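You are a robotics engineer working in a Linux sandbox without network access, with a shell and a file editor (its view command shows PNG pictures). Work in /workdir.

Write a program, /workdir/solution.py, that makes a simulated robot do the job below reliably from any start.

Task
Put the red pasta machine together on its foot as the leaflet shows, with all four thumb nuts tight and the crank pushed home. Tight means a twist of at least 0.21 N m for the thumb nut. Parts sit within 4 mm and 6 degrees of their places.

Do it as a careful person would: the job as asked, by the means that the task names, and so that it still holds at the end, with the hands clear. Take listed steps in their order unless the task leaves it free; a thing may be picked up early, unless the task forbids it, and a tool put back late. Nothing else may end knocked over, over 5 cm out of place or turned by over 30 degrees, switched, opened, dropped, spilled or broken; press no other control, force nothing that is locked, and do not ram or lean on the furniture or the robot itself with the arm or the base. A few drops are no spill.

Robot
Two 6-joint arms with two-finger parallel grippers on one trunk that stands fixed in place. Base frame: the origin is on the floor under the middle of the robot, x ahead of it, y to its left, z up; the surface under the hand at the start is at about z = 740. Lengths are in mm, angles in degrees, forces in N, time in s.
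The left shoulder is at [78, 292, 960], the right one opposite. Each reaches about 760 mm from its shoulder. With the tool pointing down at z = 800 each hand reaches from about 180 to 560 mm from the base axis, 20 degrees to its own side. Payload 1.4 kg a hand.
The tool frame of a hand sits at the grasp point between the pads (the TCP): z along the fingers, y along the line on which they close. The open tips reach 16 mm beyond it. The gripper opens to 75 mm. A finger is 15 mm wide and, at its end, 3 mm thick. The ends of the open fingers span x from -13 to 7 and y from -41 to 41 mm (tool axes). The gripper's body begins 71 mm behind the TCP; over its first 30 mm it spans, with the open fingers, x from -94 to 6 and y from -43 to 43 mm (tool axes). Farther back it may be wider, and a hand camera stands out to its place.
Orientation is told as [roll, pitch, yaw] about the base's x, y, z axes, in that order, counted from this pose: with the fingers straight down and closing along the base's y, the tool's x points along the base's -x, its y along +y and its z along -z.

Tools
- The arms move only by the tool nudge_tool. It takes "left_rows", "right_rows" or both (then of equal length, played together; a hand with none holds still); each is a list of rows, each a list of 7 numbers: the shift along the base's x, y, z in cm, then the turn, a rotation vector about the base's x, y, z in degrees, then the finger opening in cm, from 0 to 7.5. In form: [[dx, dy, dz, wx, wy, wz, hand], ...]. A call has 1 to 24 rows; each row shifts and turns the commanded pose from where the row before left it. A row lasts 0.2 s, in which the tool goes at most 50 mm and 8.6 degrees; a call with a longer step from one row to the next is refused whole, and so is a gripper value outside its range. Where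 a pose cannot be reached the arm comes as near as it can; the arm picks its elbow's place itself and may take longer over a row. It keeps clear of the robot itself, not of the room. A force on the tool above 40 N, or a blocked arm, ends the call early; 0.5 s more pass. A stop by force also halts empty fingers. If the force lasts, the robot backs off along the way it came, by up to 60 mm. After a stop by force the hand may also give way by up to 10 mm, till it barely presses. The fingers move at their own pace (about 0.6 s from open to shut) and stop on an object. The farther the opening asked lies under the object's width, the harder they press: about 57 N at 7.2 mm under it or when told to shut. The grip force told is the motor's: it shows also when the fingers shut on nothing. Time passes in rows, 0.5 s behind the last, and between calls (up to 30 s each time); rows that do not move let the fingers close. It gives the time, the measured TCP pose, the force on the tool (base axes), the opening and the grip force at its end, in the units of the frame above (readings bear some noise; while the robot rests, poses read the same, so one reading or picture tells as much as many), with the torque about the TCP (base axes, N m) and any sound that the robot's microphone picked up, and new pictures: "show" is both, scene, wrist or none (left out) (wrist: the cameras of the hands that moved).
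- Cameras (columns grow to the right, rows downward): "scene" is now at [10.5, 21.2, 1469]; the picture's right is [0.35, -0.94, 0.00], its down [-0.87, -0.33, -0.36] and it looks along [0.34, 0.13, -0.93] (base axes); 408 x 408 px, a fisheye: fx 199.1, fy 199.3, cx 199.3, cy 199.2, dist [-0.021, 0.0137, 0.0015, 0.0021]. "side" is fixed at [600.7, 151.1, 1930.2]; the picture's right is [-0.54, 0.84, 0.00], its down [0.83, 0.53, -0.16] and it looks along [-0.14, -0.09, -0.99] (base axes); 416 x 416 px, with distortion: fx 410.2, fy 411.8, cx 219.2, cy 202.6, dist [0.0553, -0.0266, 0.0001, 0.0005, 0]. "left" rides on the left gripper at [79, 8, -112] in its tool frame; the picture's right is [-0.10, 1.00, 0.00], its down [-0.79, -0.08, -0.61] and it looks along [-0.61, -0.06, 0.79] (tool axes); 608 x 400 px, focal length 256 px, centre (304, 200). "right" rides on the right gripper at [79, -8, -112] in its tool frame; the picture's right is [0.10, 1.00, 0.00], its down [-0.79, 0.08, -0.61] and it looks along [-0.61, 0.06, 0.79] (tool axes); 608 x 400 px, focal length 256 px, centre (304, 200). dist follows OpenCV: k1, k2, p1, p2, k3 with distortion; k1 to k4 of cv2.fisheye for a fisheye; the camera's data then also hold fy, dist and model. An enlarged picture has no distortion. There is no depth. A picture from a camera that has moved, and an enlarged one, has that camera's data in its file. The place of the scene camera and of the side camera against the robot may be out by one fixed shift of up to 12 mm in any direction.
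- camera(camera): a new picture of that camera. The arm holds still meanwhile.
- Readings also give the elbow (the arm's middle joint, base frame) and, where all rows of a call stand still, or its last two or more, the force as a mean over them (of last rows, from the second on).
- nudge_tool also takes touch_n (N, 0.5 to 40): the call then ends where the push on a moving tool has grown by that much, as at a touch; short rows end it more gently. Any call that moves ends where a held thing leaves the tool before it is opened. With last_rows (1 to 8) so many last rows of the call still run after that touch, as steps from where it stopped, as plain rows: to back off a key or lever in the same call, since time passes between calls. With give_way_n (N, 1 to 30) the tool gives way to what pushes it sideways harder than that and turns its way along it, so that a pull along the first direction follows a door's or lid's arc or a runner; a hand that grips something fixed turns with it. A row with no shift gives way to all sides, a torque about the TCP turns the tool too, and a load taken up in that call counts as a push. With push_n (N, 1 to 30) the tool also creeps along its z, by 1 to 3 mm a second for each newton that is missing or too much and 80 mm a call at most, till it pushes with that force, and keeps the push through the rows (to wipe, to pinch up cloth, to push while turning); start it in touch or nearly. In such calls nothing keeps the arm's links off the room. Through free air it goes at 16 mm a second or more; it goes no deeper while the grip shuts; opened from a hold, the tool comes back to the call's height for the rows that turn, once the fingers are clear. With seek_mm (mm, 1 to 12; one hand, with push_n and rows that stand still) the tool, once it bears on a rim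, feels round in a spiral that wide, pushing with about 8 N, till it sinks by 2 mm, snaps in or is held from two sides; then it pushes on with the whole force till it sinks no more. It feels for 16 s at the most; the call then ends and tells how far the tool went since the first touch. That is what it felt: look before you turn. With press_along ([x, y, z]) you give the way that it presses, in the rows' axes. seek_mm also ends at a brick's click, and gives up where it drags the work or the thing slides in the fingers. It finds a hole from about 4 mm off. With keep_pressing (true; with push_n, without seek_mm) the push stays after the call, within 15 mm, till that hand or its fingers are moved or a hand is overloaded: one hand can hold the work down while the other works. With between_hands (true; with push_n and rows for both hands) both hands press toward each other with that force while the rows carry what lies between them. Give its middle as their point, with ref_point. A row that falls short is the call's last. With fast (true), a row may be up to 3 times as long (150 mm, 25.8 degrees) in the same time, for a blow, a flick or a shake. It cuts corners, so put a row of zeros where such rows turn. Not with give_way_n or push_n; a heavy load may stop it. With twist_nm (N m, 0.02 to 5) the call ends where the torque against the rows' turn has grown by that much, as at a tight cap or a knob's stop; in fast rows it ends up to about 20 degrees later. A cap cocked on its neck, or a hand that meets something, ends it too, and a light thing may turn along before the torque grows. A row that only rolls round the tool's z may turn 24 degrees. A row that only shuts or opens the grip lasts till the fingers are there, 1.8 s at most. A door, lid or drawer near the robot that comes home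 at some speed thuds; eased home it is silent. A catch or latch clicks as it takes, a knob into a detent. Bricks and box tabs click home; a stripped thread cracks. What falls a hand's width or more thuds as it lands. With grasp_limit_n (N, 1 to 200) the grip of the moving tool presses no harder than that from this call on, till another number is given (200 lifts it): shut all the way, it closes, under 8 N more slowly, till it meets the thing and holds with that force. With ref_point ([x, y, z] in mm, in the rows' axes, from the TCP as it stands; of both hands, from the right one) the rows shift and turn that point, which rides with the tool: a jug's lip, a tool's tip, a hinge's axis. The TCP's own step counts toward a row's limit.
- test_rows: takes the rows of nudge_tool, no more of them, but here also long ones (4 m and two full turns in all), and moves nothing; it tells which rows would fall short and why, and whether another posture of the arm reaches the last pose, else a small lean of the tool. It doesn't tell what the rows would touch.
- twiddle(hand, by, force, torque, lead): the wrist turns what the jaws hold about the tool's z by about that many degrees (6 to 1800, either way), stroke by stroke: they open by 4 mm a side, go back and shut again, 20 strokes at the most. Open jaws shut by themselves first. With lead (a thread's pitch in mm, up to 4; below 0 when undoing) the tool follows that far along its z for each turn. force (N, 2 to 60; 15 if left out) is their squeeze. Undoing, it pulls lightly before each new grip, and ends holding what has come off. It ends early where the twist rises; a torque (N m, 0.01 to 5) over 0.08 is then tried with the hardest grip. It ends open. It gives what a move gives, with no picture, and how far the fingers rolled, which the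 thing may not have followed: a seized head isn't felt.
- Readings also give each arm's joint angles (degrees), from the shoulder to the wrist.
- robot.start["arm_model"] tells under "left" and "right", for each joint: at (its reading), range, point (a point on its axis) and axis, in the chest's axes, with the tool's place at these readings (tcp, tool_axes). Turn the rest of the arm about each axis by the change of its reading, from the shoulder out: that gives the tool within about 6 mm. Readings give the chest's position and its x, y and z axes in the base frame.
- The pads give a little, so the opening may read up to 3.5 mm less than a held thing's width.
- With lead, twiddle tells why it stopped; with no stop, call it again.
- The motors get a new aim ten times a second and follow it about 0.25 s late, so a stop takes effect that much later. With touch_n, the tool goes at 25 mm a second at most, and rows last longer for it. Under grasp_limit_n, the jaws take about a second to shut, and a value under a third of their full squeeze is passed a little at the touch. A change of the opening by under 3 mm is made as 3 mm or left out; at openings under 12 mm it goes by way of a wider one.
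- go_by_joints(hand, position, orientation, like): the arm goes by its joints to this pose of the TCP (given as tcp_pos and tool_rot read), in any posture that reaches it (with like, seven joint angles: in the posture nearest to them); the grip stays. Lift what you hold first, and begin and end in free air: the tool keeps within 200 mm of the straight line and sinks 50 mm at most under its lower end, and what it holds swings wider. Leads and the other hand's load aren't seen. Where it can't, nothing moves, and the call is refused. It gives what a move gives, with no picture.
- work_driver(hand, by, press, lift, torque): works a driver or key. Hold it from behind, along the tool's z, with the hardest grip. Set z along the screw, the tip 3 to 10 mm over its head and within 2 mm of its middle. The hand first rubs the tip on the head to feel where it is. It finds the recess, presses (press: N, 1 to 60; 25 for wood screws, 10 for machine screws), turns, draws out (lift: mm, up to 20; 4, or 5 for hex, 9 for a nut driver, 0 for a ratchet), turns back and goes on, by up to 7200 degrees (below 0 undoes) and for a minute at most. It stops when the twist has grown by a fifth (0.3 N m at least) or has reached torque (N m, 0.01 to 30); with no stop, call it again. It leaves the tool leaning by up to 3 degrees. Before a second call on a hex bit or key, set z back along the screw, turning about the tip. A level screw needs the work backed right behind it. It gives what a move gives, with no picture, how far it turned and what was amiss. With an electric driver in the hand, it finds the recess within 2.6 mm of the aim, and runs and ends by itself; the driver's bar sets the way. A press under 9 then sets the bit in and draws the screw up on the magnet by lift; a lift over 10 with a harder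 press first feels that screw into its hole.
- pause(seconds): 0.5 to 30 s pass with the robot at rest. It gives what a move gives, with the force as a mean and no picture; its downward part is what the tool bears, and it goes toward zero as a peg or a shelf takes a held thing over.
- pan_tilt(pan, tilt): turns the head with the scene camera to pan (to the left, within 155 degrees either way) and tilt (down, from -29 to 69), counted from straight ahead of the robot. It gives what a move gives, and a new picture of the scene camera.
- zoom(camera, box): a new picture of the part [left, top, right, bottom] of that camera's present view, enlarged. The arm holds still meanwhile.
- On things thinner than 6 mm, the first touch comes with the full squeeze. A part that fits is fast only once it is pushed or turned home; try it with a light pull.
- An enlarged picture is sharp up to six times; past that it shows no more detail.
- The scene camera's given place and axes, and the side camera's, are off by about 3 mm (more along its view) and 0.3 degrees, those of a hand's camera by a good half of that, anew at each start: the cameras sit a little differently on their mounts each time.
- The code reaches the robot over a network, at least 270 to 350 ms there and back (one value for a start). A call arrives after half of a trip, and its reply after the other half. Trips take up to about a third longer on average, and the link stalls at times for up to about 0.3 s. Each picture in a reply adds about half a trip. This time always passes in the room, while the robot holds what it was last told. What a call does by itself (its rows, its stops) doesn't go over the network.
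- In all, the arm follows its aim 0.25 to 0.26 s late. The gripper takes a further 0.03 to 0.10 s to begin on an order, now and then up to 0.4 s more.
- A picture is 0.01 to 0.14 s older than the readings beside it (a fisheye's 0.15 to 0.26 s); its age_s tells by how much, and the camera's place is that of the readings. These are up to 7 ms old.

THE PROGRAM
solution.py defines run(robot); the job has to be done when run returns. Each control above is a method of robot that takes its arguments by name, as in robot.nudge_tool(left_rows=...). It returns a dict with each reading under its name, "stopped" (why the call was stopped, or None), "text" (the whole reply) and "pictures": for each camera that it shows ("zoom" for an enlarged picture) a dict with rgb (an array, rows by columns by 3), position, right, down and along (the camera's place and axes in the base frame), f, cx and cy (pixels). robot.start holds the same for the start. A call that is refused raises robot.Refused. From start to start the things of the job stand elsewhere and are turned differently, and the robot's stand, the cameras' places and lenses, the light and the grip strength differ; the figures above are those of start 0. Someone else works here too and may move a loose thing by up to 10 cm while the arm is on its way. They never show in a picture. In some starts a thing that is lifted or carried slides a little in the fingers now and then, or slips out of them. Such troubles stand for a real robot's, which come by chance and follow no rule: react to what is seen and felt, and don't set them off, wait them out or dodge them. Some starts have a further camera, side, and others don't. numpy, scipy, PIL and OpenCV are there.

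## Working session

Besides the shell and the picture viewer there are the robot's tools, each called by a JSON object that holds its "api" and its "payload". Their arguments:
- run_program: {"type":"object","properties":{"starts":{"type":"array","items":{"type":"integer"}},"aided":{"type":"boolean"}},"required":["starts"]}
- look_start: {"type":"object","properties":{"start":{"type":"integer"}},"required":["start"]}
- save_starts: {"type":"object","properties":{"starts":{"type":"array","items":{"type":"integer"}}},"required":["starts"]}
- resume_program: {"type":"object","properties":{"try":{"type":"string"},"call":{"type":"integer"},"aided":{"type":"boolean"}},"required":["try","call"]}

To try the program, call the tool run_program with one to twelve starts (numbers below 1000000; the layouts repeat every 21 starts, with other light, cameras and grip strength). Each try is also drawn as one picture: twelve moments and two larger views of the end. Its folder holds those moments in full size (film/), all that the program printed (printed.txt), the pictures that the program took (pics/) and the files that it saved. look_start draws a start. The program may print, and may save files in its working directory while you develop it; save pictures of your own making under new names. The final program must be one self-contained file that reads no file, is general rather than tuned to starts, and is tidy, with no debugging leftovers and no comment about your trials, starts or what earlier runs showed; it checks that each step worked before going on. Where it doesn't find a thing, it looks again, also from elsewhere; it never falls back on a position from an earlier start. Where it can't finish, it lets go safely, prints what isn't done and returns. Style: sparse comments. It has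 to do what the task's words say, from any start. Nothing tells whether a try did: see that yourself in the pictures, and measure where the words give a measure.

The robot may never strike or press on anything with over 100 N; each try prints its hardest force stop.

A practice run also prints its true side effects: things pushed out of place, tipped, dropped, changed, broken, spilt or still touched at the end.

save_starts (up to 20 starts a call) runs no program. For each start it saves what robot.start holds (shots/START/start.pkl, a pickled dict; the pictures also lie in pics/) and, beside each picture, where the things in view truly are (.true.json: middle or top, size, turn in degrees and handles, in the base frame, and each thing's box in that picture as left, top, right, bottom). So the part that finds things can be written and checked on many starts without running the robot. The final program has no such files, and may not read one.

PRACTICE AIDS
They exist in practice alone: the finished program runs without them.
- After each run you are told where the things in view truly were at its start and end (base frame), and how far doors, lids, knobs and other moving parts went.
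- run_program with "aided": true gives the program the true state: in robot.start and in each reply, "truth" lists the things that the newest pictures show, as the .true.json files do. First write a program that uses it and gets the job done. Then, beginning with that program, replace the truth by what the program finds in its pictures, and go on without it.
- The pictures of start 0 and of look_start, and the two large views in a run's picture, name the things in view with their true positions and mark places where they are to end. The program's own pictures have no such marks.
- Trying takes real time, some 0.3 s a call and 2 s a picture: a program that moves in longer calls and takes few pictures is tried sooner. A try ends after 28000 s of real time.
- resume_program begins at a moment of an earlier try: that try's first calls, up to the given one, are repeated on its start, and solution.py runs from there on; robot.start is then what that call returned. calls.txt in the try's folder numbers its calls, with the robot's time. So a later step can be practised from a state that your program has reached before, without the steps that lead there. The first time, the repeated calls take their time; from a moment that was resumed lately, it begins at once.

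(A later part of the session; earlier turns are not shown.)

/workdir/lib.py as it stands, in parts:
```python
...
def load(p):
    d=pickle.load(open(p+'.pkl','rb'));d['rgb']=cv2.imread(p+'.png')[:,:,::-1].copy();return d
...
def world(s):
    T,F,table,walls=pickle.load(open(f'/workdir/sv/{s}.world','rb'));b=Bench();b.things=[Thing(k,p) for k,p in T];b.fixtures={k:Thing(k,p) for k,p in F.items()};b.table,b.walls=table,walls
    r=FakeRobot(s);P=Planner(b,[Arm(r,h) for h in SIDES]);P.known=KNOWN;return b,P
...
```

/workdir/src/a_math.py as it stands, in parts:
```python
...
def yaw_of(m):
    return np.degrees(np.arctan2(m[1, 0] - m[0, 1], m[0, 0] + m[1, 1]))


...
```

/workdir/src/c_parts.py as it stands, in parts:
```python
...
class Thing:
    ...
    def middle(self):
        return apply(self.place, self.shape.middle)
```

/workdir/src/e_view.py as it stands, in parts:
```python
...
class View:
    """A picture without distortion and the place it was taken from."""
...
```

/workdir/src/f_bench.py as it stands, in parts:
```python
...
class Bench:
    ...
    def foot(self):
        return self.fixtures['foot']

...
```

```bash
cd /workdir; cat lib.py dev0.py e9.py t_plan.py t_cal.py t_survey.py; ls start0/pics runs v | head -80
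```

```text
import glob,pickle,sys,time,os
exec(''.join(open(f).read() for f in sorted(glob.glob('/workdir/src/*.py'))))
np.set_printoptions(precision=2,suppress=True,linewidth=200)
from truth import truth
from mont import mont
def load(p):
    d=pickle.load(open(p+'.pkl','rb'));d['rgb']=cv2.imread(p+'.png')[:,:,::-1].copy();return d
NAMES={'dial side frame':'dial frame','crank side frame':'crank frame','dough chute':'chute','steel roller':'roller','brass bearing':'bearing','thumb nut':'nut'}
def true_things(s):
    out=[]
    for t in truth(s):
        k=NAMES.get(t['name'],t['name']);R=rz(t['yaw']+(270 if k=='crank frame' else 90))
        if k=='crank':R=R@ry(-90)
        m=SHAPES[k].middle.copy()
        if 'frame' in k:m[1]=6
        th=Thing(k,pose(R,np.array(t['centre'])-R@m));th.tilt=t['tilt'];out.append(th)
    return out
def draw(v,bodies,screens=(),k=1,im=None,col=(255,255,0)):
    if im is None: im=cv2.resize(v.rgb[:,:,::-1],None,fx=k,fy=k,interpolation=cv2.INTER_CUBIC)
    for p in v.edges(bodies,screens)[1]: cv2.circle(im,tuple(((p+.5)*k*8-4).astype(int)),5,col,-1,cv2.LINE_AA,3)
    return im
class FakeRobot:
    def __init__(s,n): s.start=pickle.load(open(f'/workdir/shots/{n}/start.pkl','rb'))
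KNOWN={}
def world(s):
    T,F,table,walls=pickle.load(open(f'/workdir/sv/{s}.world','rb'));b=Bench();b.things=[Thing(k,p) for k,p in T];b.fixtures={k:Thing(k,p) for k,p in F.items()};b.table,b.walls=table,walls
    r=FakeRobot(s);P=Planner(b,[Arm(r,h) for h in SIDES]);P.known=KNOWN;return b,P
def lean(T): return round(angle(T[:3,2],-UP))


# ---- development helpers (not part of the final program)
import os, pickle, time
np.set_printoptions(precision=1, suppress=True, linewidth=200)
LOG = open('log.txt', 'w')
def log(*a): print(*a, file=LOG, flush=True)
START = int(os.getcwd().split('start')[-1].split('_')[0]) if 'start' in os.getcwd() else -1
def keep(name, picture, **k):
    cv2.imwrite(name + '.png', picture['rgb'][:, :, ::-1]); pickle.dump({**{a: b for a, b in picture.items() if a != 'rgb'}, **k}, open(name + '.pkl', 'wb'))
PARK = np.array([-8.0, -25, 108, 75, 90, 0])
ALOFT = np.array([-6.0, -25, 100, 25, 90, 0])
def to_pixel(c, P):
    v = apply(inv(picture_place(c)), P); r = np.hypot(v[..., 0], v[..., 1]) + 1e-9
    if c.get('model') == 'fisheye':
        t = np.arctan2(r, v[..., 2]); k = c['dist']; t = t * (1 + k[0] * t**2 + k[1] * t**4 + k[2] * t**6 + k[3] * t**8)
    else: t = r / v[..., 2]
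    return np.stack([c['cx'] + c['f'] * t * v[..., 0] / r, c['cy'] + c.get('fy', c['f']) * t * v[..., 1] / r], -1)
def go(a, q, stride=40, **k):
    a.follow(a.sweep(a.q, q, stride), **k); log(a.name, 'miss', (a.q - q).round(2).tolist(), 'mm', a.tool()[:3, 3] - a.tool(q)[:3, 3], 'bias', a.bias.round(2).tolist(), 'band+', a.extra_band.round(2).tolist(), a.stopped)
def run(robot):
    A = {h: Arm(robot, h) for h in SIDES}
    for a in A.values():
        go(a, np.r_[a.q[0] * .7, PARK[1:]]); go(a, ALOFT)
    c = robot.pan_tilt(pan=0, tilt=55)['pictures']['scene']; keep('scene', c)
    u = to_pixel(c, np.array([(x, y, 740.) for x in (215, 500, 830) for y in (-680, 0, 680)])); lo, hi = u.min(0), u.max(0); log(lo, hi)
    n = np.ceil((hi - lo - 8) / 72).astype(int)
    for i, y in enumerate(np.linspace(lo[1], hi[1] - 80, n[1])):
        for j, x in enumerate(np.linspace(lo[0], hi[0] - 80, n[0])):
            keep(f'tile{i}{j}', robot.zoom(camera='scene', box=[float(x), float(y), float(x + 80), float(y + 80)])['pictures']['zoom'])
    for a in A.values():
        go(a, PARK); keep(f'fingers_{a.name}', robot.zoom(camera=a.name, box=[152, 110, 456, 310])['pictures']['zoom'], tool=a.read_tool(robot.start), mount=a.mount, w=a.width)
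        if START % 7 == 0:
            for k, (p, lean, yaw) in enumerate([((400, 120, 980), 10, 10), ((430, 90, 960), 25, -70), ((450, 60, 970), 30, 60)]):
                s = a.side; q = a.joints(pose(rz(-35 * s) @ ry(-lean) @ rz(yaw * s) @ DOWN, np.array(p) * (1, s, 1))); log(q, slack(q))
                if slack(q) > 2:
                    go(a, q); keep(f'cal_{a.name}{k}', robot.zoom(camera=a.name, box=[0, 0, 608, 400])['pictures']['zoom'], mount=a.mount, w=a.width)
            go(a, PARK)
from lib import *
for s in [int(a) for a in sys.argv[1:]] or range(21):
    b,P=world(s);t0=time.time();out=[]
    for step in STEPS:
        for kind,at,yaw in step:
            if kind=='crank':continue
            goals=goals_for(kind,np.array(at),yaw,b.foot.place);tag='';th=None
            for it in range(4):
                ms=[(P.plan(t,goals),t) for t in ([th] if th else b.things) if t.kind==kind and not t.fitted]
                ok=[m for m in ms if m[0]]
                if not ok: th=th or ms[0][1];tag+='!!%s'%th.middle()[:2].round();break
                m,th=min(ok,key=lambda m:m[0].cost)
                tag+='%s%s%d(%d>%d)'%(m.arm.name[0].upper(),'~' if m.rough else '',m.cost,lean(th.place@m.grip),lean(m.target.place@m.grip));th.place=m.target.place;th.moves+=1
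                if m.target.final:break
            th.place=b.foot.place@pose(rz(yaw),at);th.fitted=True;out.append(kind[:2]+':'+tag)
    print(s,'%.0fs'%(time.time()-t0),' '.join(out),flush=True)
from lib import *
ims=[]
def note(self,v,tag,fit,bodies,screens):
    print('   ',tag,fit.twist,'q%.2f n%d'%(fit.quality,fit.count));ims.append(draw(v,[(s,fit.motion@p) for s,p in bodies],screens))
Eyes.note=note
for s in map(int,sys.argv[1:]):
    b,P=world(s);E=Eyes(None,b)
    for a in P.arms:
        print(s,a.name)
        for n in ['fingers_%s'%a.name]+['cal_%s%d'%(a.name,k) for k in range(3)]:
            p=load(f'sv/{s}/{n}');a.mount=p['mount'];a.width=p['w'];a.note_picture(p);v=View(p,a.camera())
            if n[0]=='f':E.gauge_fingers(a,v)
            else:E.anchor(a,v)
        print('  err',a.error[:15],'\n  sig',np.sqrt(np.diag(a.error_cov))[:15])
mont(ims[:12],'v/a.png',4,.66)
from lib import *
ims=[]
for s in [int(a) for a in sys.argv[1:]] or range(21):
    p,P=pickle.load(open(f'sv/{s}.pk','rb'));t0=time.time();v=View(p,P);b=Bench();b.survey(v);dt=time.time()-t0
    T=true_things(s);bad=[];E=[]
    for t in T:
        c=[x for x in b.things if x.kind==t.kind]
        if not c: bad.append((t.kind,'missing'));continue
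        x=min(c,key=lambda x:norm(x.middle()-t.middle()));E.append((t,x))
    m=np.median([x.middle()-t.middle() for t,x in E],0)
    for t,x in E:
        d=x.middle()-t.middle()-m;per=PERIOD.get(t.kind,360);a=(np.degrees(np.arctan2(*x.place[1::-1,1])-np.arctan2(*t.place[1::-1,1]))+per/2)%per-per/2
        if norm(d)>6 or abs(a)>6 and t.kind!='nut': bad.append((t.kind,d.round(),round(a)))
    print(s,'%.1fs'%dt,b.foot.place[:2,3],round(yaw_of(b.foot.place),1),len(b.fixtures),b.missing(),bad,'minq',min((round(float(x.sighting.quality+x.sighting.agreement),2),x.kind) for x in b.things),flush=True)
    pickle.dump(([(t.kind,t.place) for t in b.things],{k:t.place for k,t in b.fixtures.items()},b.table,b.walls),open(f'sv/{s}.world','wb'))
    im=draw(v,b.bodies());h,w=im.shape[:2];ims.append(im[60:720,w//2-790:w//2+790])
mont(ims[:2],'v/a.png',1)
runs:
003_start20
004_start0
004_start1
004_start2
004_start3
004_start4
004_start5
005_start19
005_start20
006_start12
006_start18
006_start3
006_start6
007_start19
007_start3
007_start6
008_start19
008_start3
008_start6
009_start1
009_start19
009_start3
009_start4
010_start0
010_start10
010_start11
010_start12
010_start13
010_start14
010_start2
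010_start5
010_start6
010_start7
010_start8
010_start9
011_start15
011_start16
011_start17
011_start18
011_start20

start0/pics:
000_left.json
000_left.png
000_right.json
000_right.png
000_scene.json
000_scene.png
000_side.json
000_side.png

v:
a.png
b.png
brass_bearing.png
c.png
crank.png
crank_side_frame.png
dial_side_frame.png
dough_chute.png
foot.png
hopper.png
plan.txt
scraper.png
steel_roller.png
thumb_nut.png
yoke.png
```

View /workdir/start0/pics/000_scene.png

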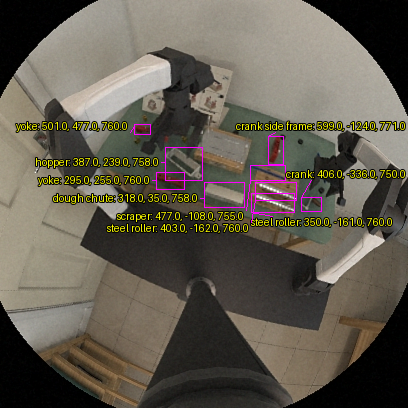

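```bash
cd /workdir; cat v/plan.txt | cut -c1-700; ls pics | head; ls runs/001* runs/002* 2>/dev/null | head -30; cat truth.py mont.py
```

```text
4 6s di:L4(18>18) cr:R3(18>18) ch:L9(1>0)R6(27>27) sc:R6(36>36) sc:R~14(27>27)R4(27>27) be:L6(45>45) be:L3(18>18) be:L6(36>36) be:L3(9>9) ro:R2(8>26) ro:R5(0>48) yo:L7(45>45) yo:L9(54>54) nu:R3(27>27) nu:R6(45>45) nu:R2(9>9) nu:R8(45>45) ho:L3(18>18)
5 2s di:R~26(46>45)L4(18>18) cr:R7(9>9)R3(18>18) ch:L6(27>27) sc:R5(34>36) sc:!![ 743. -166.] be:L6(9>9)R3(18>18) be:L3(18>18) be:L6(36>36) be:L7(45>45) ro:R2(9>26) ro:R5(2>48) yo:R3(27>27) yo:L4(18>18) nu:R3(27>27) nu:R6(45>45) nu:R2(9>9) nu:!![ 750. -383.] ho:L3(19>18)
6 4s di:L5(27>27) cr:R5(36>36) ch:L9(1>0)R5(18>18) sc:R5(27>27) sc:R~21(45>45)R3(18>18) be:R4(18>18) be:L4(18>18) be:L5(0>0)R3(9>9) be:L3(18>18) ro:R2(8>15) ro:R5(1>48) yo:L9(54>54) yo:!![491. 490.] nu:R3(18>18) nu:R5(36>36) nu:R3(18>18) nu:R5(36>36) ho:L3(27>27)
7 3s di:L4(18>18) cr:R10(35>36)R3(18>18) ch:L7(27>27) sc:R~20(45>45)L6(36>36) sc:R~20(45>45)L4(27>27) be:L6(9>9)R3(18>18) be:L3(18>18) be:L6(36>36) be:L3(9>9) ro:R2(4>26) ro:R5(0>48) yo:L7(45>45) yo:L3(27>27) nu:R3(27>27) nu:R6(45>45) nu:!![667. -42.] nu:!![742. -37.] ho:L3(19>18)
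8 2s di:L4(18>18) cr:R11(45>45)R4(18>18) ch:!![404.  25.] sc:R6(37>36) sc:R3(26>27) be:L6(45>45) be:L3(18>18) be:L8(36>36) be:L8(54>54) ro:R2(7>26) ro:R10(45>62) yo:L5(45>45) yo:L3(18>18) nu:R3(27>27) nu:R6(45>45) nu:R2(9>9) nu:!![623.  13.] ho:L3(18>18)
9 3s di:L10(9>9)R5(36>36) cr:R3(18>18) ch:R7(0>0) sc:R4(19>18) sc:!![ 642. -155.] be:R3(9>9) be:L5(27>27) be:L5(0>0)R3(9>9) be:L4(27>27) ro:R1(5>12) ro:R5(0>48) yo:R3(18>18) yo:L4(36>36) nu:R3(27>27) nu:R5(36>36) nu:!![ 776. -365.] nu:!![ 758. -453.] ho:L4(37>36)
10 2s di:L5(36>36) cr:R3(27>27) ch:!![ 674. -145.] sc:R5(27>27) sc:R5(18>18) be:L6(0>0)R3(18>18) be:L4(27>27) be:L8(54>54) be:L3(18>18) ro:R2(8>15) ro:R5(1>48) yo:L5(0>0)R3(18>18) yo:L3(27>27) nu:R3(27>27) nu:R5(36>36) nu:R2(9>9) nu:R5(36>36) ho:R3(18>18)
11 2s di:L4(18>18) cr:R8(27>27)R3(18>18) ch:L7(27>27) sc:R6(36>36) sc:R4(27>27) be:L6(18>18)R3(18>18) be:L3(18>18) be:L6(36>36) be:L3(18>18) ro:R2(8>26) ro:R5(0>48) yo:R5(45>45) yo:L~15(54>54)L3(18>18) nu:R3(27>27) nu:R6(45>45) nu:R6(45>45) nu:!![ 744. -446.] ho:L3(27>27)
12 4s di:L~16(45>45)L4(18>18) cr:R3(27>27) ch:L7(27>27) sc:R7(46>45) sc:R13(45>45)L4(18>18) be:L5(36>36) be:L3(18>18) be:L6(27>27) be:L8(27>27)L3(9>9) ro:R2(17>30) ro:R5(7>48) yo:L4(36>36) yo:L3(18>18) nu:R4(36>36) nu:R5(0>0)L3(27>27) nu:R7(45>45) nu:!![713.  18.] ho:L3(19>18)
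13 4s di:L4(18>18) cr:R~17(46>45)L4(27>27) ch:L7(18>18) sc:R8(13>9)L5(27>27) sc:R7(45>45) be:L4(27>27) be:L3(9>9) be:L4(18>18) be:L3(9>9) ro:L2(18>22) ro:R5(1>48) yo:L4(36>36) yo:L5(45>45) nu:L4(36>36) nu:R5(9>9)L3(18>18) nu:R3(27>27) nu:R6(45>45) ho:L3(18>18)
14 4s di:L5(36>36) cr:R~16(46>45)R3(18>18) ch:R6(9>9) sc:R3(18>18) sc:R3(9>9) be:L5(0>0)R3(9>9) be:L5(36>36) be:L5(0>0)R3(9>9) be:L4(27>27) ro:R1(1>12) ro:R5(1>48) yo:L5(9>9)R3(18>18) yo:L4(36>36) nu:R2(18>18) nu:R4(36>36) nu:R1(0>0) nu:!![ 771. -427.] ho:R3(27>27)
15 4s di:R6(45>45) cr:R~17(63>63)R3(27>27) ch:L10(0>0)R7(27>27) sc:R5(33>36) sc:R6(36>36) be:L6(0>0)R3(18>18) be:L3(18>18) be:L7(45>45) be:L3(18>18) ro:R2(7>26) ro:R5(2>48) yo:L10(54>54) yo:L~13(36>36)L3(18>18) nu:R3(27>27) nu:R6(45>45) nu:R5(36>36) nu:R10(45>45) ho:L3(27>27)
16 4s di:L~16(45>45)L4(18>18) cr:!![ 752. -101.] ch:L13(9>9)L6(27>27) sc:L6(27>27) sc:R5(36>36) be:L5(36>36) be:L3(18>18) be:L5(27>27) be:L3(9>9) ro:R2(19>30) ro:R5(2>48) yo:L7(36>36) yo:L~16(54>54)L3(18>18) nu:R4(27>27) nu:R7(27>27)L3(27>27) nu:R6(45>45) nu:!![618. -41.] ho:L3(18>18)
17 3s di:R~25(63>63)L4(18>18) cr:R6(45>45) ch:R7(27>27) sc:R7(38>36) sc:!![691. -70.] be:R5(36>36) be:L3(18>18) be:L6(9>9)R3(18>18) be:L11(36>36)L3(18>18) ro:R2(7>26) ro:R5(0>48) yo:L5(45>45) yo:L3(18>18) nu:R3(27>27) nu:R6(45>45) nu:R2(9>9) nu:R4(36>36) ho:L3(27>27)
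18 3s di:L4(18>18) cr:R13(46>45)R3(18>18) ch:R6(27>27) sc:R5(31>36) sc:!![732.   1.] be:R6(36>36) be:L3(18>18) be:L6(36>36) be:L8(27>27)L3(9>9) ro:R2(8>26) ro:R5(1>48) yo:L5(45>45) yo:L3(18>18) nu:R3(27>27) nu:R6(45>45) nu:R2(9>9) nu:!![ 730. -496.] ho:L3(19>18)
19 4s di:L8(0>0)R5(36>36) cr:R~11(18>18)R3(18>18) ch:R5(9>9) sc:R3(19>18) sc:R5(36>36) be:R4(27>27) be:L5(27>27) be:L5(0>0)R3(9>9) be:L14(54>54)R3(18>18) ro:R1(1>12) ro:R5(1>48) yo:L5(0>0)R3(18>18) yo:L4(36>36) nu:R2(18>18) nu:R4(36>36) nu:R5(36>36) nu:!![ 774. -347.] ho:L4(37>36)
20 4s di:L4(18>18) cr:R~19(54>54)R4(27>27) ch:L6(27>27) sc:L8(36>36) sc:R7(36>36) be:L5(36>36) be:L3(18>18) be:L5(27>27) be:L5(27>27) ro:R2(19>30) ro:R5(1>48) yo:L4(36>36) yo:L3(18>18) nu:R4(36>36) nu:R5(0>0)L3(27>27) nu:R2(18>18) nu:R6(36>36) ho:L3(18>18)
import json,glob,pickle,collections,numpy as np
def truth(s):
    out={}
    for f in glob.glob(f'/workdir/shots/{s}/pics/*.true.json'):
        for t in json.load(open(f))['things']:
            out[(t['name'],tuple(t['centre']))]=t
    return list(out.values())
if __name__=='__main__':
    by=collections.defaultdict(list)
    for s in range(40):
        for t in truth(s): by[t['name']].append((s,t))
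    for n,l in by.items():
        print(n,len(l),set(tuple(t['size']) for s,t in l),set(t['tilt'] for s,t in l),set(tuple(t['foot_top_z']) for s,t in l), set(k for s,t in l for k in t))
        c=np.array([t['centre'] for s,t in l]); print('   ',c.min(0),c.max(0))
        print('   ',[(s,int(t['centre'][0]),int(t['centre'][1]),int(t['yaw'])) for s,t in l if s<21 and n not in('brass bearing',)])
    for s in range(40):
        d=pickle.load(open(f'shots/{s}/start.pkl','rb'))
        print(s,d['left_tcp_pos'],d['right_tcp_pos'],d['head pan, tilt'],d['chest position'],list(d['pictures']),d['pictures']['left']['f'],d['pictures']['scene']['f'],d['pictures']['scene']['rgb'].shape,d['pictures']['left']['rgb'].shape)
import sys,cv2,numpy as np
def mont(files,out,cols=3,scale=1.0,label=True):
    ims=[]
    for f in files:
        im=cv2.imread(f) if isinstance(f,str) else f
        if im is None: continue
        im=cv2.resize(im,None,fx=scale,fy=scale,interpolation=cv2.INTER_CUBIC if scale>1 else cv2.INTER_AREA)
        if label and isinstance(f,str): cv2.putText(im,'/'.join(f.split('/')[-3:]).replace('pics/',''),(3,14),0,0.45,(0,255,255),1)
        ims.append(im)
    h=max(i.shape[0] for i in ims);w=max(i.shape[1] for i in ims)
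    rows=(len(ims)+cols-1)//cols
    M=np.zeros((rows*h,cols*w,3),np.uint8)
    for k,i in enumerate(ims): M[k//cols*h:k//cols*h+i.shape[0],k%cols*w:k%cols*w+i.shape[1]]=i
    cv2.imwrite(out,M)
if __name__=='__main__':
    mont(sys.argv[4:],sys.argv[1],int(sys.argv[2]),float(sys.argv[3]))
```

```bash
cd /workdir; ls pics/* | head -20; ls runs/003_start20 runs/003_start20/* | head -40; ls sv | head -80 | tr '\n' ' '; cat runs/011_start20/calls.txt | head -20
```

```text
runs/003_start20/calls.txt
runs/003_start20/film.png
runs/003_start20/printed.txt
runs/003_start20/solution.py

runs/003_start20:
calls.txt
film
film.png
pics
printed.txt
solution.py

runs/003_start20/film:
00_0s.png
01_0s.png
02_0s.png
03_4s.png
04_4s.png
05_4s.png
06_4s.png
07_4s.png
08_4s.png
09_6s.png
10_6s.png
11_6s.png

runs/003_start20/pics:
000_left.json
000_left.png
000_right.json
000_right.png
000_scene.json
000_scene.png
000_side.json
000_side.png
001_zoom.json
001_zoom.png
002_zoom.json
002_zoom.png
0 0.pk 0.world 1 1.pk 1.world 10 10.pk 10.world 11 11.pk 11.world 12 12.pk 12.world 13 13.pk 13.world 14 14.pk 14.world 15 15.pk 15.world 16 16.pk 16.world 17 17.pk 17.world 18 18.pk 18.world 19 19.pk 19.world 2 2.pk 2.world 20 20.pk 20.world 3 3.pk 3.world 4 4.pk 4.world 5 5.pk 5.world 6 6.pk 6.world 7 7.pk 7.world 8 8.pk 8.world 9 9.pk 9.world 1 2.5 s nudge_tool
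2 6.0 s nudge_tool
3 8.9 s nudge_tool
4 12.2 s nudge_tool
5 13.7 s pan_tilt
6 14.3 s zoom
7 14.8 s zoom
8 15.3 s zoom
9 15.8 s zoom
10 16.4 s zoom
11 16.8 s zoom
12 17.3 s zoom
13 17.8 s zoom
14 21.2 s nudge_tool
15 21.5 s zoom
16 24.9 s nudge_tool
17 25.3 s zoomls: cannot access 'pics/*': No such file or directory
```

```bash
cd /workdir; export OMP_NUM_THREADS=1; cat > t.py <<'E'
from lib import *
p,P=pickle.load(open('sv/1.pk','rb'));v=View(p,P);b,_=world(1)
im=v.rgb[:,:,::-1];h,w=im.shape[:2];print(h,w);cv2.imwrite('v/a.png',im[0:760,w//2-790:w//2+790])
for t in b.things: print(t.kind,t.middle().round(),round(yaw_of(t.place)))
print(b.foot.place)
E
python t.py; python t_plan.py 1
```

```text
924 2094
dial frame [541. 148. 771.] 143
yoke [535. 267. 760.] 8
crank frame [ 677. -124.  771.] 1
yoke [559. 348. 760.] 24
bearing [382. 416. 755.] 19
bearing [320. 164. 755.] 95
bearing [477. 423. 755.] 149
bearing [538. 470. 755.] 39
scraper [ 423. -233.  756.] 174
scraper [ 495. -286.  753.] 26
crank [ 434. -448.  750.] -5
chute [359.  67. 758.] 85
hopper [380. 277. 758.] 4
roller [ 303. -349.  758.] -1
roller [ 377. -228.  760.] 174
nut [ 539. -499.  748.] -2
nut [ 546. -160.  748.] 0
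nut [ 639. -233.  748.] 1
nut [ 718. -400.  748.] 1
[[  1.     0.01   0.   519.34]
 [ -0.01   1.     0.     1.75]
 [  0.     0.     1.   788.  ]
 [  0.     0.     0.     1.  ]]
1 6s di:L10(18>18)L4(18>18) cr:R11(36>36)R4(18>18) ch:L7(27>27) sc:R5(35>36) sc:R4(28>27) be:R3(18>18) be:L3(18>18) be:L6(36>36) be:L3(18>18) ro:R2(4>26) ro:R5(2>48) yo:L5(45>45) yo:L3(18>18) nu:R3(27>27) nu:R6(45>45) nu:R2(9>9) nu:R6(45>45) ho:L3(27>27)
```

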